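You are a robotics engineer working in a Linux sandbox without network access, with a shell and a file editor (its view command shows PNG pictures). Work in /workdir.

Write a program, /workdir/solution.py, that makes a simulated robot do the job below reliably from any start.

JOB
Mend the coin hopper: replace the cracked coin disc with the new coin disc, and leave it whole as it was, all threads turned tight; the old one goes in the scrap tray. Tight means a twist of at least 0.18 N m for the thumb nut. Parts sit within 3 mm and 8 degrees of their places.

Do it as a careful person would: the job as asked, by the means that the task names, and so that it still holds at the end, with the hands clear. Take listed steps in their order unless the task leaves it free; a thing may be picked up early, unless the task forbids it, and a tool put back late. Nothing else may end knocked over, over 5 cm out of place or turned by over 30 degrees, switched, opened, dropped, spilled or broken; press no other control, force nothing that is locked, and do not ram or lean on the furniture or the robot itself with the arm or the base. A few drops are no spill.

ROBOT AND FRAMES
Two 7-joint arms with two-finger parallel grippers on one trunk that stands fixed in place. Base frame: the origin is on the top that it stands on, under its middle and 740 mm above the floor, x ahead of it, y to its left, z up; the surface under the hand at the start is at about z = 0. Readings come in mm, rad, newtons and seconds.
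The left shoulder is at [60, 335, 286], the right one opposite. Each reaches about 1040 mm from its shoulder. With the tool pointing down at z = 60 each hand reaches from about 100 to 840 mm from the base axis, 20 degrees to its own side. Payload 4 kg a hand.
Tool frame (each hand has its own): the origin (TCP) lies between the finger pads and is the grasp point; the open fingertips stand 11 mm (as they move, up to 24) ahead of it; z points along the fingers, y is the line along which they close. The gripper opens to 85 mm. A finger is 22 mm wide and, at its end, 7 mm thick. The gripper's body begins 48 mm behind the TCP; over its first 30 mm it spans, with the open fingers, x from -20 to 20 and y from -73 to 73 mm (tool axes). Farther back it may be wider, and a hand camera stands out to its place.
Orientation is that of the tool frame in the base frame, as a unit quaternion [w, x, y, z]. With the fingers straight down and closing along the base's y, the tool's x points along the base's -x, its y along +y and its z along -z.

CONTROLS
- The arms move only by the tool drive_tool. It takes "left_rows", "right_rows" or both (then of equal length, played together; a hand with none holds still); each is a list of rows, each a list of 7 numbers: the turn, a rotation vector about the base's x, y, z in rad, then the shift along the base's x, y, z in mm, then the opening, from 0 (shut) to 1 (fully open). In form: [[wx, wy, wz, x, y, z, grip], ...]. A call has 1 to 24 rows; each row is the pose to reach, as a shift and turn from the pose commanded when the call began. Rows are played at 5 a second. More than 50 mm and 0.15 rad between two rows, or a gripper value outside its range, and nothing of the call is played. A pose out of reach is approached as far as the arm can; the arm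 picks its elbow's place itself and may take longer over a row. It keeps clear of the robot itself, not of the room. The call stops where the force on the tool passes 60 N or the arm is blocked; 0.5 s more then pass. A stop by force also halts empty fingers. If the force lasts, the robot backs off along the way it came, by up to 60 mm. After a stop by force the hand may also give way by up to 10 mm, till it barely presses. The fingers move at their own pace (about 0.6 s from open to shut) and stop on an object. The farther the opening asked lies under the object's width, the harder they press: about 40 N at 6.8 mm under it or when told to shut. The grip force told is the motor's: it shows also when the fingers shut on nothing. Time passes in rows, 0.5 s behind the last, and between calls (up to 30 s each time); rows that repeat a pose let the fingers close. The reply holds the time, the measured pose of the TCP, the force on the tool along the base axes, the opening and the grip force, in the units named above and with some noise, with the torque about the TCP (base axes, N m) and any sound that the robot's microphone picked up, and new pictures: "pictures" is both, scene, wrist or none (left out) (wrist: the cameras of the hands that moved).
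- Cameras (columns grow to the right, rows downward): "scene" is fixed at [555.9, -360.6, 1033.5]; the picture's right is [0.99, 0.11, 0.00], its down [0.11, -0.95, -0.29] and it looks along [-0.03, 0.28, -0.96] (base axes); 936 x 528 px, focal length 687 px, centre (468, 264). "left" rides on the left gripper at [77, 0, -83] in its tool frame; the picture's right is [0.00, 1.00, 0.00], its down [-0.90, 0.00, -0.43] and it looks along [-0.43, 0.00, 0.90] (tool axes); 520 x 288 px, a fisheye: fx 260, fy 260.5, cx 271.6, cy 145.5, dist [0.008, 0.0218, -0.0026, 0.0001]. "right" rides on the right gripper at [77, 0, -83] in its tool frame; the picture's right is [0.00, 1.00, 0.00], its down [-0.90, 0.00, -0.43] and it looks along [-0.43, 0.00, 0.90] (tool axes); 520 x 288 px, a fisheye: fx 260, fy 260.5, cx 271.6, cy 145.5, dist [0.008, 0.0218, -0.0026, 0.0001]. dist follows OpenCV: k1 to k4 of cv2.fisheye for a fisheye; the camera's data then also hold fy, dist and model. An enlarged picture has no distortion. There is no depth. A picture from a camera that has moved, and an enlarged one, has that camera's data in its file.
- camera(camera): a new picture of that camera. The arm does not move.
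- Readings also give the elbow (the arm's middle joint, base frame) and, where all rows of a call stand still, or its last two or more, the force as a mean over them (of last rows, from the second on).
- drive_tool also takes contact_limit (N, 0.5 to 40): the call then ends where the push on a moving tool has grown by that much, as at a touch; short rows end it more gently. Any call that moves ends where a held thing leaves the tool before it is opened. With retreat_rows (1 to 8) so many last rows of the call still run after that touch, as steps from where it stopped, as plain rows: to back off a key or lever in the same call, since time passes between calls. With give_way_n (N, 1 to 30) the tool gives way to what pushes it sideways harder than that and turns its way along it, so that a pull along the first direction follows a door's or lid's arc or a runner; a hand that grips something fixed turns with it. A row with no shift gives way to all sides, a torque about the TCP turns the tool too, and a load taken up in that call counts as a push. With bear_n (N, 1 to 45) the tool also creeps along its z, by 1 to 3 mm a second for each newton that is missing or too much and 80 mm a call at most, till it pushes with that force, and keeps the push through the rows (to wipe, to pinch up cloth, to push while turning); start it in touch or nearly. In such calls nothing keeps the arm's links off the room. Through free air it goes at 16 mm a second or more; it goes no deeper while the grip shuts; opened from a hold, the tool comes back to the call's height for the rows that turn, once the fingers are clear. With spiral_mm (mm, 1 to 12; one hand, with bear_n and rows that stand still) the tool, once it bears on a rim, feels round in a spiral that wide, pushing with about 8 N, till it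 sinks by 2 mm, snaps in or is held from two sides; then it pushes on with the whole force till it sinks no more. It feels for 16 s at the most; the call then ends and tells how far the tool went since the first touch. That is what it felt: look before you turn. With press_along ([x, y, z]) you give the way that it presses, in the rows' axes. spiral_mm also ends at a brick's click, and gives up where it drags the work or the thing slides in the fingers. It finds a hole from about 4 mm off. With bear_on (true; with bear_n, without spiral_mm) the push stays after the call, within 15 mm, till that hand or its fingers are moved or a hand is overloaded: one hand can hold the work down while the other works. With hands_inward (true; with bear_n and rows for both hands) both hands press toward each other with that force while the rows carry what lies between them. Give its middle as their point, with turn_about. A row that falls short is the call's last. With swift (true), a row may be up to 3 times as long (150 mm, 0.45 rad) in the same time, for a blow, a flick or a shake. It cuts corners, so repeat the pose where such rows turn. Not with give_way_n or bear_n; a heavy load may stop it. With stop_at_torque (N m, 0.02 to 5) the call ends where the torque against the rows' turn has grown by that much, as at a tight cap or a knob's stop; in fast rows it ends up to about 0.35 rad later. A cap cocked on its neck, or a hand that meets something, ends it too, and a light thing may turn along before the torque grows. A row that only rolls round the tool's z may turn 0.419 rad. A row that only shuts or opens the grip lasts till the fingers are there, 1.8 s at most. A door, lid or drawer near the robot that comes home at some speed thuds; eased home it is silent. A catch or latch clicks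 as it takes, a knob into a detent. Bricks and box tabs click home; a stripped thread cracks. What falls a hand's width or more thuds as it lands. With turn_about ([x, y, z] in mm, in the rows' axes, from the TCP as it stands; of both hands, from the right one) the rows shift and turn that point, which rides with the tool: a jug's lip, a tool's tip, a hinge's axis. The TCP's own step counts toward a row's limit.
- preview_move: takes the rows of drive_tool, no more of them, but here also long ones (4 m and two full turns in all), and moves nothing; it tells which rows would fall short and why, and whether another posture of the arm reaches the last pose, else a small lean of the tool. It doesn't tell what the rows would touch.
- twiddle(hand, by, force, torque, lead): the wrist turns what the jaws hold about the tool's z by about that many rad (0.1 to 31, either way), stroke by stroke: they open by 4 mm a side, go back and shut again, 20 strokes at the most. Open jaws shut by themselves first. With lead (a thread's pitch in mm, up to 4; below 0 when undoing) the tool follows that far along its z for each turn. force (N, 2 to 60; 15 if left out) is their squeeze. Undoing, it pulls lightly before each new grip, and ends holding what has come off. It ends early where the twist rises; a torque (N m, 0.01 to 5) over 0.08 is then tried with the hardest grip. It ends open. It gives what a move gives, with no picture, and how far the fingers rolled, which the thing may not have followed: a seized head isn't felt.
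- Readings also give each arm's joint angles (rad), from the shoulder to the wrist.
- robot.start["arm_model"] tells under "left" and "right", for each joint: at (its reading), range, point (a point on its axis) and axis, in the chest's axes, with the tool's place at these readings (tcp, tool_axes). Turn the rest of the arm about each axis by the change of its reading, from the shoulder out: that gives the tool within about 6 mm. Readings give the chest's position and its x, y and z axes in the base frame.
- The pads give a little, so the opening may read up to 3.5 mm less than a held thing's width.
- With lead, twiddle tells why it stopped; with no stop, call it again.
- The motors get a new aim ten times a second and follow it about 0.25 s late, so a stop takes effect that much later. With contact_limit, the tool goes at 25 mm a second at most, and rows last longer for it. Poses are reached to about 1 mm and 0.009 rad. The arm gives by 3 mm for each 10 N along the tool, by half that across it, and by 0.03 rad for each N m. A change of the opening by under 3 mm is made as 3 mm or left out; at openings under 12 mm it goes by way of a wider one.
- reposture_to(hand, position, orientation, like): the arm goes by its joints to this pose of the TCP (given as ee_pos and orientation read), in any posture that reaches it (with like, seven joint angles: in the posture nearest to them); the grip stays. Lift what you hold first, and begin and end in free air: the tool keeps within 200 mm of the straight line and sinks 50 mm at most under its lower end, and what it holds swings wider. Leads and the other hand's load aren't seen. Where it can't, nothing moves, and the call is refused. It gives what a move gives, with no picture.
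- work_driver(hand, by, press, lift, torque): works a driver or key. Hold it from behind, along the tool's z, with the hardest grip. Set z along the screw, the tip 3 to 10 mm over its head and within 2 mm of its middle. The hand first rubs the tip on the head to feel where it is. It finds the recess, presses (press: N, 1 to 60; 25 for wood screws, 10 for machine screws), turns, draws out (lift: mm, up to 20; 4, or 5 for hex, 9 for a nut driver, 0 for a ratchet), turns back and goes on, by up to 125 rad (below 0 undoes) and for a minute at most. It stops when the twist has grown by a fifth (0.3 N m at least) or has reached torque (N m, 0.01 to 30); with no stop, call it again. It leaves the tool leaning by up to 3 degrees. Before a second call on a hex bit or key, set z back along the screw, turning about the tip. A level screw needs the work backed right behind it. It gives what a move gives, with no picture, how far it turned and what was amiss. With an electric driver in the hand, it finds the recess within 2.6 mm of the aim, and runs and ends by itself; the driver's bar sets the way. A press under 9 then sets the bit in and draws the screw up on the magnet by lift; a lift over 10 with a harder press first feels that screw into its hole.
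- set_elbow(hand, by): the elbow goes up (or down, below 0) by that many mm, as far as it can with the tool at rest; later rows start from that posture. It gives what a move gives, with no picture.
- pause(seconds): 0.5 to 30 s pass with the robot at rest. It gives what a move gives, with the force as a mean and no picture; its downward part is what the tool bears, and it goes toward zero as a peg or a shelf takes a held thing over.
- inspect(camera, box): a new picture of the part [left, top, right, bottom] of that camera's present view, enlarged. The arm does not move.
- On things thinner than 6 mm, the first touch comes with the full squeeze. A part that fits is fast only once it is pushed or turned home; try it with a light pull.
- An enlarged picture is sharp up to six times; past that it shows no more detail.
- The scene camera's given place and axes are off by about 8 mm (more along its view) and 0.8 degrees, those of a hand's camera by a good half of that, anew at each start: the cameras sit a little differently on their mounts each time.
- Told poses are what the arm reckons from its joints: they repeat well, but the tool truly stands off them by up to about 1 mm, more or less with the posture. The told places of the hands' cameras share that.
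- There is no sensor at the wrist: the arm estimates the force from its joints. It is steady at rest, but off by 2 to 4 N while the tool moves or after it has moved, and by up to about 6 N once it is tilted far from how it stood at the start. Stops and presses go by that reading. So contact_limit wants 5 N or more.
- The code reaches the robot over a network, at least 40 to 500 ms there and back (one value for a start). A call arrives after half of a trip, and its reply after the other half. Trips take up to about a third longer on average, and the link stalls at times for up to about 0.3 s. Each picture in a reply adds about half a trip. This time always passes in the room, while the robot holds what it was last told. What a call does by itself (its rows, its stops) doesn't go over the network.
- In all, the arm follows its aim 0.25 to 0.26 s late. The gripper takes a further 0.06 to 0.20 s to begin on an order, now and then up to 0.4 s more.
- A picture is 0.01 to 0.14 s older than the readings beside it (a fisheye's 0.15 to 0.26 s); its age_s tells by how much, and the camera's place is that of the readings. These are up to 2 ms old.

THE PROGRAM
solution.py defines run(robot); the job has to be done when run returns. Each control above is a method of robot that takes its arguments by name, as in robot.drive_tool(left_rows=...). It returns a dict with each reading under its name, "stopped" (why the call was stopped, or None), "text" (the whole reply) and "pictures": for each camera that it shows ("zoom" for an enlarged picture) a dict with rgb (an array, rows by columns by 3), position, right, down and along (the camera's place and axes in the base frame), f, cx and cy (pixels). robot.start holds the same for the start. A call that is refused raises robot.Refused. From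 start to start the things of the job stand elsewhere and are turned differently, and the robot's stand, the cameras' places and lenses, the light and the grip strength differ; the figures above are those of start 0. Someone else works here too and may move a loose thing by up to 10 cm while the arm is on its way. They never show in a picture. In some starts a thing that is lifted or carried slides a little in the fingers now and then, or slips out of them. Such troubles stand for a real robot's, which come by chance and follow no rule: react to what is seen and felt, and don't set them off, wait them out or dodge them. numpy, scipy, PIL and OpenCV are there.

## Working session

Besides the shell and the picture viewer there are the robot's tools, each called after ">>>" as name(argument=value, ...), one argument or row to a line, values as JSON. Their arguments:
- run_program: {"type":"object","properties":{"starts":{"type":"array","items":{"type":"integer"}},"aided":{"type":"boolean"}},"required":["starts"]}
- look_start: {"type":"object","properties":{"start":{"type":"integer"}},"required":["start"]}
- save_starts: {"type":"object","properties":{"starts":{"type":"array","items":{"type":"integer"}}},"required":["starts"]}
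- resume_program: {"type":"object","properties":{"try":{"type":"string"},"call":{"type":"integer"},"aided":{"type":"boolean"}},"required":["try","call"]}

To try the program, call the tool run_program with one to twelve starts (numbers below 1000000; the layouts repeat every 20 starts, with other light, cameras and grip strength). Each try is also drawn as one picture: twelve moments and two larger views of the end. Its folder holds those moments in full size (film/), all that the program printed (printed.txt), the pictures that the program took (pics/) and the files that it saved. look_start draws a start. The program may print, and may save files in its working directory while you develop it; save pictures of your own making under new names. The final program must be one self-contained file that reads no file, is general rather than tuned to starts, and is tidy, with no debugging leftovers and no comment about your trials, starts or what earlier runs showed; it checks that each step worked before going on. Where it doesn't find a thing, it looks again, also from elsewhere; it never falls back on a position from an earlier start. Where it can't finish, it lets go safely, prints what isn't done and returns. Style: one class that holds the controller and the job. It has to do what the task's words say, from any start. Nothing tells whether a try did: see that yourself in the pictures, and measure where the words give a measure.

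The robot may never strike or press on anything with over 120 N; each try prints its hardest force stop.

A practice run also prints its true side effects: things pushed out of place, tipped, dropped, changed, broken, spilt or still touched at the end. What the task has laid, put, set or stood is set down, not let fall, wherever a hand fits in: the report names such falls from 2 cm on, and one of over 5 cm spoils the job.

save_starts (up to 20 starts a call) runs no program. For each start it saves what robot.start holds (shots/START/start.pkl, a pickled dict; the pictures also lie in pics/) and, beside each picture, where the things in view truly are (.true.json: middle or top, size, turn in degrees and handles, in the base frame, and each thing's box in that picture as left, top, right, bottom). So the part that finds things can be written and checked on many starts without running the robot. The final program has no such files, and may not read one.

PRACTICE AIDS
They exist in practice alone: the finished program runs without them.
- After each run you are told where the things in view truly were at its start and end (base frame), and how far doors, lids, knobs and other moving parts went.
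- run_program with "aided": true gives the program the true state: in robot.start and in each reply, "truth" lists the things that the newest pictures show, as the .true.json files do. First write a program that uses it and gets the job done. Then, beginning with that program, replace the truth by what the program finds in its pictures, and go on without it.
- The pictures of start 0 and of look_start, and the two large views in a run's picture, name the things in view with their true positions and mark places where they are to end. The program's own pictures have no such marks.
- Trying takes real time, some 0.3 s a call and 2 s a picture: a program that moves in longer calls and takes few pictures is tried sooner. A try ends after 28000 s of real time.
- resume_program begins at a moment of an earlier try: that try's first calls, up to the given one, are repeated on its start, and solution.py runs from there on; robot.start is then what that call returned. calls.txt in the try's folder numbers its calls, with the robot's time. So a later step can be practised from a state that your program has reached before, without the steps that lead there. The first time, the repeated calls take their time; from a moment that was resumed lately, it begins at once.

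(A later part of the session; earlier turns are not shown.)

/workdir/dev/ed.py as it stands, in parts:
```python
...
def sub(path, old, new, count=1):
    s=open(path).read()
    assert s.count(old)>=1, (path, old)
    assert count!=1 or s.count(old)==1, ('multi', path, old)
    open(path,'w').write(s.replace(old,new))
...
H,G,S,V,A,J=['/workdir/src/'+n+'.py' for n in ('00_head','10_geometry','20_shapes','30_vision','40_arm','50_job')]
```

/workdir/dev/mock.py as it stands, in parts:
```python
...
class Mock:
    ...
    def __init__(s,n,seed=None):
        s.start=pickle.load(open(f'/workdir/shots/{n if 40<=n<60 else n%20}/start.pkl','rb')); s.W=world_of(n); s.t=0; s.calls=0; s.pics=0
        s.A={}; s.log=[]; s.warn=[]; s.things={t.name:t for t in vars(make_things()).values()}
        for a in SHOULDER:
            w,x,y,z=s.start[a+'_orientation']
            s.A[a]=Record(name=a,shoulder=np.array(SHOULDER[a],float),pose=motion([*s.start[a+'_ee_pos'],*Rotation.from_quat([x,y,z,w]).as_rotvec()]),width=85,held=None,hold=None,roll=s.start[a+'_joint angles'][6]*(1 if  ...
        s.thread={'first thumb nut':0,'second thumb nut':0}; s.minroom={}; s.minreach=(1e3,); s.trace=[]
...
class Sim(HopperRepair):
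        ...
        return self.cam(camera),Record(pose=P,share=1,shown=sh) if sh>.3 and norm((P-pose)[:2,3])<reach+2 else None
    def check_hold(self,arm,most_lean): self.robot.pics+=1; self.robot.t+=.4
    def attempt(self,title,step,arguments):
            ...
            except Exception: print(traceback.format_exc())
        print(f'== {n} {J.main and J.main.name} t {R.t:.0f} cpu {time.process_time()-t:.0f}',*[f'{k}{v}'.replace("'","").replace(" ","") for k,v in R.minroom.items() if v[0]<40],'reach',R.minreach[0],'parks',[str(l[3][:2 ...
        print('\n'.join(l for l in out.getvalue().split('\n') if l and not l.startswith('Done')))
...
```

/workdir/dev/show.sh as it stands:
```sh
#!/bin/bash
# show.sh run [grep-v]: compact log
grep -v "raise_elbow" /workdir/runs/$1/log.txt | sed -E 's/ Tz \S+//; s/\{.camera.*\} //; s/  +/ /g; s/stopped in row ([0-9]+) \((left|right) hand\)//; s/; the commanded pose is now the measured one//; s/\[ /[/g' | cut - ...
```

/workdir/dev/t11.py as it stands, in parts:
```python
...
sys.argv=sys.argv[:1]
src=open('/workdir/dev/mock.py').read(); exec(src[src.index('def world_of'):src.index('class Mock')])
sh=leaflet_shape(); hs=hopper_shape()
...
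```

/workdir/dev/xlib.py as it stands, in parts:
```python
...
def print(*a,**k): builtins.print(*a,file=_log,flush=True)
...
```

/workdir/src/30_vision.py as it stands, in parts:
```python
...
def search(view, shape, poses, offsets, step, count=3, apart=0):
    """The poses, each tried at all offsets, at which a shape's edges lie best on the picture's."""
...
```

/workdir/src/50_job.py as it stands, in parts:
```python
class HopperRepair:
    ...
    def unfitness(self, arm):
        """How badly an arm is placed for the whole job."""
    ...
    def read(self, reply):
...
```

```bash
cd /workdir && cat dev/dl.py dev/ed.py; W=200 bash dev/show.sh 027_start75 | head -48 | cut -c1-170; cat src/20_shapes.py
```

```text
import glob,json,pickle,sys,time,os
for f in sorted(glob.glob('/workdir/src/[0-8]*.py')): exec(compile(open(f).read(),f,'exec'))
np.set_printoptions(precision=2,suppress=True,linewidth=200)
def loadpic(f):
    d=json.load(open(f[:-4]+'.json')); d['rgb']=cv2.imread(f)[...,::-1].copy(); return d
def draw(view,shape,pose,res=None,img=None,k=2):
    if img is None: img=cv2.resize(np.uint8(np.clip(view.rgb[...,::-1],0,255)),None,fx=k,fy=k,interpolation=cv2.INTER_CUBIC)
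    e=visible_edges(view,shape,pose)
    for u in project(view,carry(pose,e[:,:3])):
        if abs(u).max()<5000: cv2.circle(img,tuple(np.round(((u+.5)*k-.5)*16).astype(int)),20,(255,0,255),-1,cv2.LINE_AA,4)
    if res is not None and res.share>0:
        for u in project(view,carry(pose,res.points)): cv2.circle(img,tuple(np.round(((u+.5)*k-.5)*16).astype(int)),20,(0,200,0),-1,cv2.LINE_AA,4)
    return img
def mont(ims,cols,H=None,out='/workdir/v.png'):
    if H: ims=[cv2.resize(i,None,fx=H/i.shape[0],fy=H/i.shape[0],interpolation=cv2.INTER_AREA) for i in ims]
    H=max(i.shape[0] for i in ims); W=max(i.shape[1] for i in ims)
    o=np.zeros(((len(ims)+cols-1)//cols*H,cols*W,3),np.uint8)
    for k,i in enumerate(ims): o[k//cols*H:k//cols*H+i.shape[0],k%cols*W:k%cols*W+i.shape[1]]=i
    cv2.imwrite(out,o)
def truth0(s): return json.load(open(f'/workdir/shots/{s%20}/pics/000_scene.true.json'))['things']
def tget(s,n): return [t for t in truth0(s) if t['name']==n]
def zooms(run): return sorted(glob.glob(f'/workdir/runs/{run}/pics/*zoom.png'))
def rect(view,pose,z,half,res,tick=10):
    xs=np.arange(-half[0],half[0],res); ys=np.arange(half[1],-half[1],-res)
    P=np.stack(np.meshgrid(xs,ys,[z]),-1)[:,:,0]
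    img=np.uint8(np.clip(sample(view.rgb,project(view,carry(pose,P)))[...,::-1],0,255)).copy()
    for x in np.arange(-(half[0]//tick)*tick,half[0],tick):
        for y in np.arange(-(half[1]//tick)*tick,half[1],tick):
            cv2.circle(img,(int(round((x+half[0])/res)),int(round((half[1]-y)/res))),2 if x==0 or y==0 else 1,(0,255,0) if x%(5*tick) or y%(5*tick) else (0,0,255),-1)
    return img
import re
def sub(path, old, new, count=1):
    s=open(path).read()
    assert s.count(old)>=1, (path, old)
    assert count!=1 or s.count(old)==1, ('multi', path, old)
    open(path,'w').write(s.replace(old,new))
def method(name, new, path='/workdir/src/50_job.py'):
    s=open(path).read()
    m=re.search(r'^    def %s\(.*?(?=^    def |^    @static|^    # -----|^def |\Z)'%name, s, re.S|re.M)
    assert m, name
    body=new.strip('\n')+'\n\n' if new.strip() else ''
    if s[m.end():].startswith('def '): body+='\n'
    open(path,'w').write(s[:m.start()]+body+s[m.end():])
def function(name, new, path):
    s=open(path).read()
    m=re.search(r'^def %s\(.*?(?=^def |^# -----|^class |\Z)'%name, s, re.S|re.M)
    assert m, name
    body=(new.strip('\n')+('\n\n\n' if m.end()<len(s) else '\n')) if new.strip() else ''
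    open(path,'w').write(s[:m.start()]+body+s[m.end():])
H,G,S,V,A,J=['/workdir/src/'+n+'.py' for n in ('00_head','10_geometry','20_shapes','30_vision','40_arm','50_job')]
1 camera _run_code/survey/picture pic 1
2 camera _run_code/survey/picture pic 2
3 camera _run_code/survey/picture pic 3
4 inspect spot/sight/zoom pic 4
 SIGHT hopper share 0.86/0.84 cpu 2.8 [337. 148.6 -12.8] 44.7 lean 0.2 err [-1.7 -7.5 -12.8] yaw -0.3 tilt 0
 LEAFLET True [np.float64(0.7741935483870968), np.float64(0.8959537572254336)] [431.1 83.7] [[503.0, 10.0, 133.0]]
>>> Done: find the hopper.
5 camera _run_code/prepare/picture pic 5
6 inspect spot/sight/zoom pic 6
 SIGHT new coin disc share 0.92/0.99 cpu 0.5 [153.4 39.7 -14.8] -10.2 lean 0.4 err [-2.5 -6.3 -15.3] yaw -0.2 tilt 0
7 inspect spot/sight/zoom pic 7
 SIGHT scrap tray share 0.77/1.01 cpu 0.3 [74.5 -124.1 -9.7] 29.8 lean 0.3 
11 29s l park/travel/follow 12 [335.3 566.8 399.9] r-2.60 l0.00 sw-0.29 j1.4,-0.2,1.9 e [-0. -0.1 -0.1] F [1.2, -1.6, 0.1] w 85.3 g 0.0 
16 35s r calibrate/travel/follow 7 [332.1 110.1 245.5] r1.85 l0.00 sw0.05 j1.0,0.5,-0.1 e [-0.3 0. -0.1] F [-0.9, -0.8, 1.2] w 85.3 g 0.2 
17 inspect calibrate/sight/zoom pic 8
 SIGHT hopper share 0.92/0.81 cpu 6.4 [338.2 156.1 1.8] -134.7 lean 0.0 err [-0.8 0. 1.8] yaw 0.3 tilt 0
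18 45s r calibrate/travel/follow 11 [378.3 155.6 185.9] r0.75 l0.00 sw-0.13 j1.1,0.7,0.2 e [0.2 -0.2 -0.2] F [-0.1, 0.1, 4.2] w 85.3 g 0.1 
19 inspect calibrate/sight/zoom pic 9
 SIGHT hopper share 0.93/0.76 cpu 3.0 [338.3 156.6 -0.1] -134.7 lean 0.1 err [-0.6 0.5 -0.1] yaw 0.3 tilt 0
20 52s r calibrate/travel/follow 14 [338.8 116.3 246. ] r-0.75 l0.00 sw-0.36 j1.4,0.6,0.6 e [0. 0.3 0.4] F [0.4, -0.3, 3.2] w 85.3 g 0.1 
23 inspect calibrate/sight/zoom pic 10
 SIGHT hopper share 0.96/0.81 cpu 3.0 [338.7 156.8 0.1] -134.7 lean 0.1 err [-0.1 0.7 0.1] yaw 0.3 tilt 0
24 60s r calibrate/travel/follow 10 [338.8 196.9 186.4] r-1.85 l0.00 sw-0.36 j1.3,0.8,0.5 e [-0.3 0.6 0.3] F [-0.7, -0.1, 0.6] w 85.3 g 0.0 
26 inspect calibrate/sight/zoom pic 11
 SIGHT hopper share 0.92/0.80 cpu 2.9 [338.9 156.1 0. ] -135.0 lean 0.2 err [0.1 -0.1 0. ] yaw 0.0 tilt 0
 CAL [0.8 0. 1.9] [0. -0.1 0.2] [339.1 156.2 0. ] err [0.1 0.2 0. ] yaw 0.1 tilt 0
>>> Done: calibrate the hand camera.
>>> Done: find the new disc and the tray.
27 66s r reach_for_nut/travel/follow 5 [317.8 162.2 169.9] r-1.23 l0.00 sw-0.13 j1.2,0.7,0.2 e [-0.3 -0.2 0.5] F [-0.4, 1.1, 3.6] w 34.8 g 0.0 
28 67s r reach_for_nut/travel/follow 5 [297.3 128.8 152.7] r-0.61 l0.00 sw-0.02 j1.1,0.6,0.1 e [-0. 0.6 -0.3] F [-0.8, 1.1, 0.9] w 34.8 g 0.0 
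29 69s r reach_for_nut/travel/follow 7 [277. 94.3 136.9] r-0.01 l0.00 sw0.08 j1.0,0.6,-0.1 e [0.1 0.4 0.4] F [-0.9, 2.0, 0.6] w 34.8 g 0.1 
30 inspect measure/sight/zoom pic 12
 SIGHT first thumb nut share 0.99/1.00 cpu 0.2 [276.6 93.6 56.9] -134.9 lean 0.2 err [-0.4 0.6 -1.6] yaw 0.0 tilt 0
31 71s r reach_for_nut/descend/slide 2 [276.7 93.7 119.1] r0.00 l0.00 sw0.08 j1.0,0.6,-0.1 e [0.1 0.1 -0.4] F [-0.7, -0.7, 2.3] w 34.8 g 0.0 
32 73s r descend/lower/slide 7 {'contact_limit': 8} [276.8 93.1 91.2] r0.00 l0.01 sw0.08 j1.0,0.6,-0.1 e [0.2 -0.5 -0.3] F [-0.8, 0.6, 3.6] w 34.8 g 0.0 
33 75s r take_off/unscrew/swing_back 6 [276.1 94. 91.5] r-1.00 l0.01 sw-0.40 j1.5,0.7,0.6 e [-0.5 0.4 0. ] F [0.3, 0.5, 2.8] w 34.8 g 0.2 
34 77s r take_off/unscrew/stroke 7 [277.1 93.6 91.8] r1.00 l0.00 sw0.58 j0.6,0.8,-0.8 e [0.6 0.2 -0. ] F [0.7, 3.9, 1.1] w 26.8 g 41.0 
35 80s r take_off/unscrew/swing_back 9 [276.8 93.6 92. ] r-1.00 l0.00 sw-0.40 j1.5,0.7,0.6 e [0.2 -0. 0.2] F [-1.0, 0.5, 4.0] w 34.8 g 0.1 
36 83s r take_off/unscrew/stroke 7 [277.4 93.2 92.2] r1.01 l0.00 sw0.58 j0.6,0.8,-0.8 e [0.9 -0.5 -0. ] F [-1.5, 1.5, 2.3] w 26.8 g 41.0 
37 85s r take_off/unscrew/swing_back 9 [276.4 93.2 91.5] r-1.00 l0.00 sw-0.40 j1.5,0.7,0.6 e [-0.2 -0.4 -0.6] F [0.0, -0.2, 2.3] w 34.8 g 0.1 
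38 88s r take_off/unscrew/stroke 7 [277.2 93.2 91.9] r1.00 l0.01 sw0.58 j0.6,0.8,-0.8 e [0.4 -0.4 -0.3] F [-2.0, 0.5, 1.3] w 26.8 g 40.8 
39 91s r take_off/unscrew/swing_back 9 [276.3 93.4 92.5] r-1.00 l0.01 sw-0.40 j1.5,0.7,0.7 e [-0.3 -0.2 0. ] F [-2.3, -1.0, 1.5] w 34.8 g 0.1 
40 94s r take_off/unscrew/stroke 7 [277.1 93.3 92.8] r1.00 l0.01 sw0.57 j0.6,0.8,-0.8 e [0.4 -0.3 0. ] F [-0.6, 1.5, 1.4] w 26.8 g 40.4 
41 96s r take_off/unscrew/swing_back 9 [276.2 94.1 92.9] r-1.00 l0.00 sw-0.40 j1.5,0.7,0.6 e [-0.4 0.5 0.1] F [-1.8, -1.0, 1.5] w 34.8 g 0.0 
42 99s r take_off/unscrew/stroke 7 [277.1 93.4 93.4] r1.00 l0.00 sw0.57 j0.6,0.8,-0.8 e [0.6 -0. 0.3] F [-2.7, 1.6, 3.0] w 26.8 g 40.6 
43 102s r take_off/unscrew/swing_back 9 [277.2 93.6 93.4] r-1.00 l0.00 sw-0.40 j1.5,0.7,0.6 e [0.6 -0. 0.3] F [-1.6, 0.6, 2.6] w 34.8 g 0.1 
44 104s r take_off/unscrew/stroke 7 [277. 93.7 93.6] r1.00 l0.00 sw0.58 j0.6,0.8,-0.8 e [0.5 -0.2 0.1] F [-1.4, 0.8, 2.4] w 26.8 g 40.9 
45 107s r take_off/unscrew/swing_back 9 [276.5 93.1 93.2] r-1.00 l0.00 sw-0.41 j1.5,0.7,0.7 e [-0.1 -0.5 -0.2] F [-0.6, 0.5, 0.4] w 34.8 g 0.0 


# ---------------------------------------------------------------- shapes
# An edge is a row: a point, its tangent, and the way that its wall faces if it is the foot of
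# a wall, which shows from that side only. A part's origin is the middle of its underside.

def ring(radius, height, centre=(0, 0), wall=0, spacing=1.5):
    angles = np.linspace(0, TURN, max(24, int(TURN * radius / spacing)), endpoint=False)
    out = np.column_stack([np.cos(angles), np.sin(angles), 0 * angles])
    return np.hstack([out * radius + [*centre, height], np.cross(UP, out), out * wall])


def line(start, end, wall=0, spacing=1.5):
    along = np.subtract(end, start)
    count = max(3, int(norm(along) / spacing))
    points = start + along * (np.arange(count)[:, None] + 1) / (count + 1)
    rest = np.r_[unit(along), np.cross(unit(along), UP) * wall]
    return np.hstack([points, np.tile(rest, (count, 1))])


def square(half, height, part=1.0, **style):
    side = line((half, -half * part, height), (half, half * part, height), **style)
    return repeated(side, 4)


def repeated(edges, times):
    """Edges copied round the z axis."""
    turns = [frame(yaw=TURN * k / times)[:3, :3] for k in range(times)]
    return np.vstack([(edges.reshape(-1, 3) @ turn.T).reshape(-1, 9) for turn in turns])


def moved(edges, shift):
    return edges + np.r_[shift, np.zeros(6)]


def mirrored(edges):
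    return np.vstack([edges, edges * np.tile([1, -1, 1], 3)])


def nut_shape():
    return Record(edges=np.vstack([ring(13.07, 17, spacing=1), ring(3.25, 17, spacing=0.6)]),
                  solids=[drum(ORIGIN, 13, 0, 17)], colour="yellow", period=0,
                  radius=14, height=17, step=1.5, tint=0.2)


def cap_shape():
    edges = [ring(11, 16, spacing=1), ring(8, 19, spacing=1), ring(11, 0, wall=1, spacing=1)]
    return Record(edges=np.vstack(edges), solids=[drum(ORIGIN, 11, 0, 16), drum(ORIGIN, 8, 0, 19)],
                  colour="yellow", period=0, radius=11, height=19, step=1.5, tint=0.2)


def stirrer_shape():
    blade = np.vstack([mirrored(line((13, 2.45, 11.3), (30, 2.45, 11.3), spacing=0.9)),
                       line((31, -2, 11.3), (31, 2, 11.3), spacing=0.5)])
    edges = [ring(12, 14, spacing=1), ring(12, 0, wall=1, spacing=1),
             square(5.58, 14, spacing=0.9), repeated(blade, 2)]
    solids = [drum(ORIGIN, 12, 0, 14), block(ORIGIN, (-31, -2.4, 2), (31, 2.4, 11.3))]
    return Record(edges=np.vstack(edges), solids=solids, colour="red", period=TURN / 2,
                  radius=31, height=14, step=1.5, tint=0.15)


def disc_shape(colour):
    pocket = np.vstack([ring(11.9, 5, (19, 19)), ring(11.9, 0, (19, 19), wall=-1, spacing=3)])
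    edges = [ring(41.5, 5, spacing=2), ring(41.5, 0, wall=1, spacing=4), repeated(pocket, 4),
             ring(12, 19), square(5.58, 19, spacing=0.9)]
    return Record(edges=np.vstack(edges), solids=[drum(ORIGIN, 12, 0, 19)], colour=colour,
                  period=TURN / 4, radius=42, height=19, step=2.5, tint=0.25)


def bowl_shape():
    ear = [mirrored(line((32, 48.95, 3.5), (99, 12.75, 3.5), spacing=2)),
           line((102, -8, 3.5), (102, 8, 3.5)), line((-28, 50.3, 3.5), (28, 50.3, 3.5), spacing=3),
           ring(4.3, 3.5, (88, 0), spacing=1)]
    edges = [ring(50.42, 54, spacing=3), ring(46.85, 54, spacing=3), repeated(np.vstack(ear), 2)]
    wall = [block(frame(yaw=yaw), (44, -12.5, 6), (48.5, 12.5, 53))
            for yaw in np.arange(12) * TURN / 12]
    return Record(edges=np.vstack(edges), solids=wall, colour="blue", period=TURN / 2,
                  radius=103, height=54, step=3, tint=0.3)


def hopper_shape():
    """The whole hopper, as it looks with bowl and nuts on."""
    bowl, nut = bowl_shape(), nut_shape()
    nuts = repeated(moved(nut.edges[::2], (STUD, 0, SEAT["nut"])), 2)
    edges = [moved(bowl.edges, (0, 0, SEAT["bowl"])), nuts,
             moved(cap_shape().edges[::2], (0, 0, SEAT["cap"]))]
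    solids = [placed(solid, frame((0, 0, SEAT["bowl"]))) for solid in bowl.solids] \
        + [drum(frame((x, 0, SEAT["nut"])), 13, 0, 17) for x in (-STUD, STUD)]
    return Record(edges=np.vstack(edges), solids=solids, colour="blue", period=TURN / 2,
                  radius=110, height=108, step=3, tint=0.3)


def tray_shape():
    """The tray is of one colour: its rim shows well on the far sides, its foot on the near ones."""
    corner = ring(10, 35, (52.3, 52.3), wall=-1)
    edges = [square(62.3, 35, 0.84, wall=-1, spacing=3), square(59.7, 35, 0.85, wall=-1, spacing=6),
             square(62.3, 0, 0.84, wall=1, spacing=2), repeated(corner[1:len(corner) // 4], 4)]
    return Record(edges=np.vstack(edges), solids=[], colour="red", period=TURN / 4,
                  radius=88, height=35, step=3, tint=0.25)


def leaflet_shape():
    """The outline and ruling of the leaflet's page, which leans back from its front foot."""
    strokes = [((x, 0), (x, 304)) for x in (-210, 210)] \
        + [((x, 8), (x, 277)) for x in (-101, 0, 101)] \
        + [((-210, y), (210, y)) for y in (0, 304)] + [((-202, 143.5), (202, 143.5))] \
        + [((113, y), (188, y)) for y in (50.5, 89.7)] \
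        + [((x, 50), (x, 90)) for x in (113.3, 188.3)] \
        + [((-101, 218), (0, 189)), ((0, 210), (101, 181.5)), ((101, 200.5), (202, 172))]
    edges = np.vstack([line((*a, 0), (*b, 0), spacing=9) for a, b in strokes])
    edges = carry(motion([0, 0, 0, PAGE_LEAN, 0, 0]), edges.reshape(-1, 3)).reshape(-1, 9)
    return Record(edges=edges, solids=[], colour=None, period=TURN, radius=260, height=265, step=5)


def make_things():
    """The things of the job.

    bulk is the room that one takes. The rest tells how it is gripped: the height of the
    fingertips over its underside, the jaws' opening round it and on it, and their turns about it.
    """
    all_round = np.arange(24) * TURN / 24

    def thing(name, kind, shape, bulk, tips=0, opening=0, width=0, spins=all_round, aside=0):
        return Record(name=name, kind=kind, shape=shape, bulk=bulk, tips=tips, opening=opening,
                      width=width, spins=spins, aside=aside, pose=None, seat=None, seated=False,
                      fitted=False, lost=False, seen_by=None)

    def nut(name):
        return thing(name, "nut", nut_shape(), [drum(ORIGIN, 14, 0, 17)], 9.5, 35, 27)

    def disc(name, colour):
        bulk = [drum(ORIGIN, 42, 0, 5), drum(ORIGIN, 12, 0, 19)]
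        return thing(name, "disc", disc_shape(colour), bulk, 7.5, 36, 24)

    stirrer = stirrer_shape()
    page = motion([0, 0, 0, PAGE_LEAN, 0, 0])
    return Record(
        hopper=thing("hopper", "hopper", hopper_shape(),
                     [block(ORIGIN, (-108, -58, 0), (108, 58, 55)),
                      block(ORIGIN, (-125, -70, 0), (125, 70, 25)),
                      drum(ORIGIN, 7, 0, PIN_TOP)]
                     + [drum(frame((x, 0, 0)), 3, 0, STUD_TOP) for x in (-STUD, STUD)]),
        leaflet=thing("leaflet", "leaflet", leaflet_shape(),
                      [block(page, (-212, 0, -4), (212, 307, 2)),
                       block(ORIGIN, (-212, 0, 0), (212, 195, 3))]),
        tray=thing("scrap tray", "tray", tray_shape(),
                   [block(frame(yaw=yaw), (59, -63, 0), (63, 63, 35))
                    for yaw in np.arange(4) * TURN / 4]),
        new=disc("new coin disc", "white"), old=disc("cracked coin disc", "tan"),
        stirrer=thing("stirrer", "stirrer", stirrer, stirrer.solids, 3, 36, 24, (0, TURN / 2)),
        cap=thing("spindle cap", "cap", cap_shape(), [drum(ORIGIN, 11, 0, 19)], 3, 35, 22),
        bowl=thing("bowl", "bowl", bowl_shape(),
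                   [drum(ORIGIN, 51, 0, 54), block(ORIGIN, (-102, -16, 0), (102, 16, 4)),
                    block(ORIGIN, (-72, -40, 0), (72, 40, 4))], 37, 22, 5, (0, TURN / 2), 48.6),
        first_nut=nut("first thumb nut"), second_nut=nut("second thumb nut"))


def grip_on(part, spin, tilt, side):
    """A tool pose in a part's axes; tilted, the pads' lower corners take the grip."""
    tips = part.tips + 11 * abs(math.sin(tilt))
    return frame((0, 0, tips), spin) @ DOWN @ frame((9.5 * math.sin(tilt), side * part.aside, 0)) \
        @ motion([0, 0, 0, 0, tilt, 0]) @ frame((0, 0, -FINGERTIP))


def outline(part):
    """Points round a part, in its own axes."""
    if part.kind == "bowl":
        ears = [(x, y, 0) for x in (-102, 102) for y in (-11, 11)] \
            + [(x, y, 0) for x in (-66, 66) for y in (-31, 0, 31)]
        return np.vstack([ring(51, 0, spacing=20)[::2, :3], ring(51, 54, spacing=20)[::2, :3], ears])
    if part.kind == "stirrer":
        return np.vstack([ring(12, 0)[::6, :3], [(x, 0, 2) for x in (-31, -20, 20, 31)]])
    points = ring(part.shape.radius, 0, spacing=20)[::2, :3]
    return np.vstack([points, points[::2] / 2, [(0, 0, 0)]])
```

```bash
cd /workdir && python - <<'EOF'
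exec(open('/workdir/dev/ed.py').read())
M='/workdir/dev/mock.py'
sub(M,"{n if 40<=n<60 else n%20}","{n if os.path.exists(\"/workdir/shots/%d\"%n) else n%20}")
sub(M,"    def check_hold(self,arm,most_lean)","""    def unfitness(self,arm):
        c=super().unfitness(arm); self.robot.unfit[arm.name[0]]=round(float(c),1)
        return c-float(os.environ.get('BIAS_'+arm.name[0].upper(),0))
    def check_hold(self,arm,most_lean)""")
sub(M,"s.A={}; s.log=[]","s.unfit={}; s.A={}; s.log=[]")
sub(M,"print(f'== {n} {J.main and J.main.name} t","print(f'== {n} {J.main and J.main.name} {list(R.unfit.values())} t")
EOF
python dev/mock.py 75 -v -d 2>&1 | cut -c1-220 | head -50
```

```text
== 75 left [9.6, 9.9] t 685 cpu 6 trunk(36,159,l,6,0.1) leaf(28,179,l,6,0.1) reach -1 parks ['[ 349. -306.]']
The hopper is mended.
   find the hopper 0.0 0 1
   park 2 right [ 349. -306.  400.] [  0.1 290.    2.4]
   calibrate the hand camera 1.0 15 34
   find the new disc and the tray 0.0 0 0
      down left first thumb nut [487. 304.] 0
   take off the first thumb nut 0.8 42 103
      down left second thumb nut [424. 368.] 0
   take off the second thumb nut 0.7 40 97
      down left bowl [381. 495.] 0
   take off the bowl 0.4 15 26
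      down left spindle cap [572. 304.] 0
   take off the spindle cap 0.3 14 26
      down left stirrer [530. 389.] 0
   take off the stirrer 0.3 16 29
      down left cracked coin disc [  79. -120.] 12
   lay the cracked disc in the scrap tray 0.4 17 29
   fit the new coin disc 0.2 13 23
   fit the stirrer 0.2 15 27
   fit the spindle cap 0.2 20 33
   fit the bowl 0.2 15 27
   fit the first thumb nut 0.8 50 116
   fit the second thumb nut 0.7 48 111
   clear the hands 0.1 1 2
```

```bash
cd /workdir && BIAS_R=1 python dev/mock.py 75 -v -d 2>&1 | cut -c1-260 | head -50
```

```text
== 75 right [9.6, 9.9] t 279 cpu 12 reach -1 parks ['[262. 543.]', '[ 85. 694.]'] roll -3.21 roll -3.21 roll -3.15 roll -3.10
['attempt', 'take_off', 'set_aside', 'bring_over', 'travel'] right bowl [  0.97 553.82 174.    -0.18   0.    -0.  ] [[  0.17 248.2   86.    -0.44   0.    -0.  ]] [373.37 121.63 174.  ] [ 304.77 -293.87   86.  ]
[140.    19.48]
[[120.  85. 141. 107. 166. 128. 108. 108. 180. 204. 169. 298. 166. 122. 161. 195. 226. 265. 186. 235. 272. 271. 178. 155. 200. 239. 251. 253. 211. 155.]
 [219. 199. 211. 206. 193. 208. 107.  98.  68.  92.  58. 137. 138. 114. 103.  96. 109. 109. 282. 245. 199. 154. 239. 155.  45.  61.  77.  92.  87. 128.]]
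{'hopper': array([339., 156.]), 'leaflet': array([443.9 ,  85.65]), 'scrap tray': array([  79., -120.]), 'new coin disc': array([156.,  46.]), 'cracked coin disc': array([339., 156.]), 'stirrer': array([339., 156.]), 'spindle cap': array([339., 156.]), 'bowl':
Trouble: there is no clear way for the arm.
Trouble: there is no clear way for the arm.
Trouble: there is no clear way for the arm.
Trouble: there is no clear way for the arm.
Trouble: there is no clear way for the arm.
Trouble: there is no clear way for the arm.
Trouble: there is no clear way for the arm.
Trouble: there is no clear way for the arm.
Stopped: too many tries to take off the bowl. Not done: take off the bowl; take off the spindle cap; take off the stirrer; lay the cracked disc in the scrap tray; fit the new coin disc; fit the stirrer; fit the spindle cap; fit the bowl; fit the first thumb nu
   find the hopper 0.0 0 1
   park 5 left [262. 543. 400.] [  0.8 290.   -2.6]
   calibrate the hand camera 1.0 15 34
   find the new disc and the tray 0.0 0 0
      down right first thumb nut [233. 262.] 0
   take off the first thumb nut 0.8 60 123
   park 105 left [ 85. 694. 400.] [  1.5 360.   -2.6]
      down right second thumb nut [169. 198.] 0
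   take off the second thumb nut 0.8 40 97
```

```bash
cd /workdir && grep -l "slipped" runs/*/log.txt; for f in $(grep -l "slipped" runs/01[26]*/log.txt); do echo "== $f"; grep -B3 "slipped" $f | grep -v raise_elbow | sed -E 's/ Tz \S+//; s/  +/ /g' | cut -c1-250; done; grep -h HOLD runs/027*/log.txt | awk '{for(i=1;i<=NF;i++) if($i=="lean" && $(i+1)>2) print}' | cut -c1-150
```

```text
runs/014_start0/log.txt
runs/016_start40/log.txt
runs/016_start53/log.txt
runs/016_start56/log.txt
runs/016_start59/log.txt
== runs/016_start40/log.txt
51 161s r bring_over/travel/follow 1 [586.9 -22.3 140.2] r1.60 l0.00 sw1.01 e [-0.1 -0.7 0.2] F [-0.5, 1.2, -0.5] w 26.9 g 34.9 
53 167s r bring_over/travel/follow 10 [ 528.6 -171.3 139.6] r0.60 l0.00 sw0.07 e [-0.4 -0.2 -0.4] F [0.5, 2.0, 1.1] w 0.0 g 27.5 STOP stopped in row 10 (right hand): the held thing left the tool; the commanded pose is now the measured one heard: thud
>>> Trouble: the first thumb nut slipped out of the fingers.
--
87 266s r unscrew/holds_fast/slide 3 {'contact_limit': 9} [410.9 -22.3 104. ] r1.60 l0.01 sw0.85 e [ 0.1 -0.7 0.1] F [1.2, 0.8, -1.2] w 26.9 g 34.7 
88 267s r take_off/unscrew/slide 1 [410.7 -22.3 117.7] r1.60 l0.01 sw0.85 e [-0.1 -0.7 -0.2] F [0.6, 1.4, -1.9] w 26.9 g 34.5 
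89 269s r bring_over/travel/follow 5 [ 338.3 -130.6 118.5] r1.47 l0.01 sw0.71 e [46.5 51.3 -0.2] F [0.5, 1.2, -0.2] w 0.0 g 27.4 STOP stopped in row 4 (right hand): the held thing left the tool; the commanded pose is now the measured one heard: thud
>>> Trouble: the second thumb nut slipped out of the fingers.
== runs/016_start53/log.txt
471 901s l fetch/take/set_jaws 1 [ 360.2 -240.2 33.3] r0.08 l0.00 sw0.31 e [-0.3 -0. -0.2] F [-0.2, 0.1, 1.4] w 27.4 g 40.9 
472 902s l fetch/take/slide 2 [ 360.3 -239.8 58.4] r0.08 l0.00 sw0.30 e [-0.2 0.4 -0.1] F [-0.2, -0.1, -1.8] w 27.4 g 40.8 
473 904s l bring_over/travel/follow 3 [ 360.8 -239.9 165.1] r0.08 l0.00 sw0.29 e [ 0.5 -0.1 0.1] F [-0.5, -1.8, 0.6] w 0.0 g 30.2 STOP stopped in row 3 (left hand): the held thing left the tool; the commanded pose is now the measured one heard: thud
>>> Trouble: the second thumb nut slipped out of the fingers.
== runs/016_start56/log.txt
63 186s r unscrew/holds_fast/slide 3 {'contact_limit': 9} [486.5 -20.3 103.8] r1.60 l0.00 sw0.77 e [ 0.2 -0.3 0.3] F [-1.0, -0.6, 0.4] w 26.9 g 44.1 
64 187s r take_off/unscrew/slide 1 [487. -20.7 117.8] r1.60 l0.00 sw0.77 e [ 0.7 -0.7 0.3] F [-0.2, 0.2, -0.8] w 26.9 g 44.2 
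65 189s r bring_over/travel/follow 1 [487.1 -21.4 140.3] r1.60 l0.00 sw0.76 e [ 0.1 -0.7 0.3] F [-0.4, 0.6, 0.0] w 0.0 g 35.7 STOP stopped in row 1 (right hand): the held thing left the tool; the commanded pose is now the measured one
>>> Trouble: the first thumb nut slipped out of the fingers.
== runs/016_start59/log.txt
381 636s r fetch/take/set_jaws 1 [380.1 120.1 33.3] r-0.33 l0.00 sw-0.14 e [-0.4 -0.2 -0.2] F [0.0, -1.4, -0.8] w 27.7 g 35.4 
382 637s r fetch/take/slide 2 [379.6 119.9 58.6] r-0.33 l0.00 sw-0.13 e [-0.9 -0.4 0.1] F [0.7, -1.7, -0.9] w 27.7 g 35.9 
383 638s r bring_over/travel/follow 2 [379.3 120.6 121.9] r-0.34 l0.00 sw-0.13 e [-0.3 0.7 0.6] F [0.5, -2.6, -3.0] w 17.3 g 2.6 
>>> Trouble: the first thumb nut slipped out of the fingers.
   HOLD first thumb nut share 0.93/1.00 [ 0.4  0.3 34. ] lean 2.9 err [-1.2  0.4 -0.6] yaw -0.0 tilt 4
   HOLD first thumb nut share 0.99/1.00 [ 0.6 -0.  34.2] lean 3.5 err [-0.9  0.  -0.4] yaw 0.0 tilt 4
```

```bash
cd /workdir && python - <<'EOF'
import glob,re,collections
D=collections.defaultdict(list)
for f in sorted(glob.glob('runs/01[2-6]*/log.txt')+glob.glob('runs/027*/log.txt')):
    for l in open(f):
        m=re.search(r'HOLD (.*?) share (\S+) \[\s*(\S+)\s+(\S+)\s+(\S+?)\s*\] lean (\S+)',l)
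        if m: D[m[1].replace('first ','').replace('second ','')].append((f[5:16],*map(float,m.groups()[2:])))
import numpy as np
for k,v in D.items():
    a=np.array([x[1:] for x in v]); a[:,1]=abs(a[:,1]); med=np.median(a,0)
    print(k,len(v),med)
    for x,r in zip(v,a):
        if abs(r[:3]-med[:3]).max()>1.6 or r[3]>3: print('    ',x)
EOF
ls runs/*/pics 2>/dev/null | head; ls *.png
```

```text
thumb nut 92 [-0.35  0.1  34.15  0.4 ]
     ('016_start50', -2.1, -0.1, 33.8, 0.8)
     ('016_start53', 0.4, -0.1, 36.3, 0.8)
     ('016_start53', 0.1, -0.1, 36.0, 0.7)
     ('027_start75', 0.6, -0.0, 34.2, 3.5)
bowl 71 [-0.1 48.1 61.   0.2]
     ('016_start45', 0.4, -48.2, 72.0, 0.4)
     ('016_start45', 0.3, -48.2, 72.5, 0.4)
     ('016_start56', -0.5, -47.6, 63.9, 0.3)
     ('016_start59', -0.3, 48.3, 64.2, 0.3)
     ('027_start61', 0.2, -47.7, 62.9, 0.7)
     ('027_start65', -0.9, -48.0, 63.4, 0.1)
     ('027_start66', -0.3, 48.1, 63.2, 0.1)
     ('027_start67', 0.3, 47.8, 59.0, 0.2)
     ('027_start69', -0.5, 48.1, 64.1, 0.4)
spindle cap 80 [-0.3  0.1 27.5  0.2]
     ('016_start43', -1.7, -0.1, 32.6, 0.8)
     ('016_start43', -1.8, -0.1, 32.8, 0.1)
     ('016_start43', -2.4, -0.1, 33.0, 0.8)
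     ('016_start43', -2.5, -0.2, 33.3, 0.1)
     ('016_start46', -2.0, -0.0, 22.8, 0.4)
     ('016_start46', -1.5, -0.0, 22.5, 0.6)
     ('016_start46', -1.1, -0.1, 23.5, 0.4)
stirrer 70 [-1.   0.1 27.8  0.5]
     ('016_start45', -0.6, -0.2, 30.8, 0.1)
     ('016_start56', -0.6, 0.1, 30.0, 0.4)
     ('027_start69', -0.9, -0.0, 30.9, 0.6)
cracked coin disc 50 [-0.5  0.1 32.4  0.2]
     ('014_start0/', -4.7, -0.2, 33.3, 0.3)
     ('014_start0/', -4.7, -0.2, 33.3, 0.2)
     ('014_start1/', -4.1, 0.0, 33.7, 0.5)
     ('014_start1/', -4.2, -0.0, 33.7, 0.3)
     ('014_start1/', -4.2, -0.0, 33.7, 0.7)
     ('014_start1/', -4.3, 0.1, 33.3, 0.1)
     ('016_start40', -8.1, 0.2, 34.5, 0.2)
     ('016_start40', -8.2, 0.1, 34.5, 0.1)
     ('016_start45', -14.4, -0.1, 32.7, 0.5)
     ('016_start45', -14.4, -0.2, 32.7, 0.3)
     ('016_start45', -7.0, 0.2, 33.3, 0.1)
     ('016_start53', 7.8, -0.2, 34.1, 0.1)
     ('016_start53', 7.8, -0.2, 34.1, 0.1)
     ('016_start55', 3.3, -0.0, 33.6, 0.1)
     ('016_start56', -4.0, -0.1, 33.3, 0.4)
     ('016_start56', -4.0, -0.1, 33.3, 0.1)
     ('016_start59', 3.0, 0.1, 33.9, 0.1)
     ('016_start59', 3.0, 0.1, 33.9, 0.3)
     ('027_start60', -7.4, -0.3, 34.0, 0.4)
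     ('027_start60', -7.5, -0.3, 33.9, 0.0)
     ('027_start61', 0.3, 0.1, 34.7, 0.4)
     ('027_start62', -8.8, 0.3, 33.2, 0.3)
     ('027_start62', -8.8, 0.2, 33.2, 0.2)
     ('027_start65', -15.0, 0.3, 31.6, 0.2)
     ('027_start65', -15.0, 0.3, 31.6, 0.2)
     ('027_start73', 6.8, -0.1, 33.2, 0.2)
     ('027_start73', 6.8, -0.1, 33.1, 0.2)
new coin disc 61 [ 2.8  0.1 33.1  0.2]
     ('014_start0/', -7.6, -0.1, 32.9, 0.6)
     ('014_start1/', -0.9, 0.1, 31.9, 0.4)
     ('016_start40', -0.8, 0.0, 32.1, 0.5)
     ('016_start43', 0.0, -0.0, 31.5, 0.1)
     ('016_start45', 0.4, -0.2, 31.8, 0.5)
     ('016_start46', -0.7, -0.0, 31.5, 0.2)
     ('016_start49', 0.3, -0.4, 31.2, 0.3)
     ('016_start50', -0.8, -0.1, 32.1, 0.3)
     ('016_start53', -0.1, -0.2, 32.9, 0.1)
     ('016_start56', -1.2, 0.0, 31.6, 0.5)
     ('016_start58', -8.1, -0.2, 33.6, 0.5)
     ('016_start58', -0.1, -0.2, 31.7, 0.3)
     ('016_start59', 0.2, 0.1, 32.3, 0.5)
     ('016_start59', 0.1, 0.2, 32.0, 0.3)
     ('027_start60', 0.3, -0.3, 32.3, 0.1)
     ('027_start61', -0.6, 0.2, 32.2, 0.4)
     ('027_start62', -0.7, 0.2, 32.0, 0.1)
     ('027_start63', -0.6, -0.1, 31.8, 0.2)
     ('027_start64', -0.3, 0.2, 31.9, 0.5)
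     ('027_start65', -0.9, 0.2, 31.5, 0.2)
     ('027_start66', -0.5, -0.1, 32.5, 0.4)
     ('027_start67', 0.9, -0.2, 31.1, 0.1)
     ('027_start68', -0.3, -0.0, 32.0, 0.3)
     ('027_start69', -0.3, 0.0, 32.3, 0.4)
     ('027_start73', -0.4, -0.0, 30.9, 0.3)
356_right.json
356_right.png
359_right.json
359_right.png
364_right.json
364_right.png
368_right.json
368_right.png
372_right.json
372_right.png
m0.png
m1.png
m12.png
m16.png
m4.png
m8.png
v.png
```

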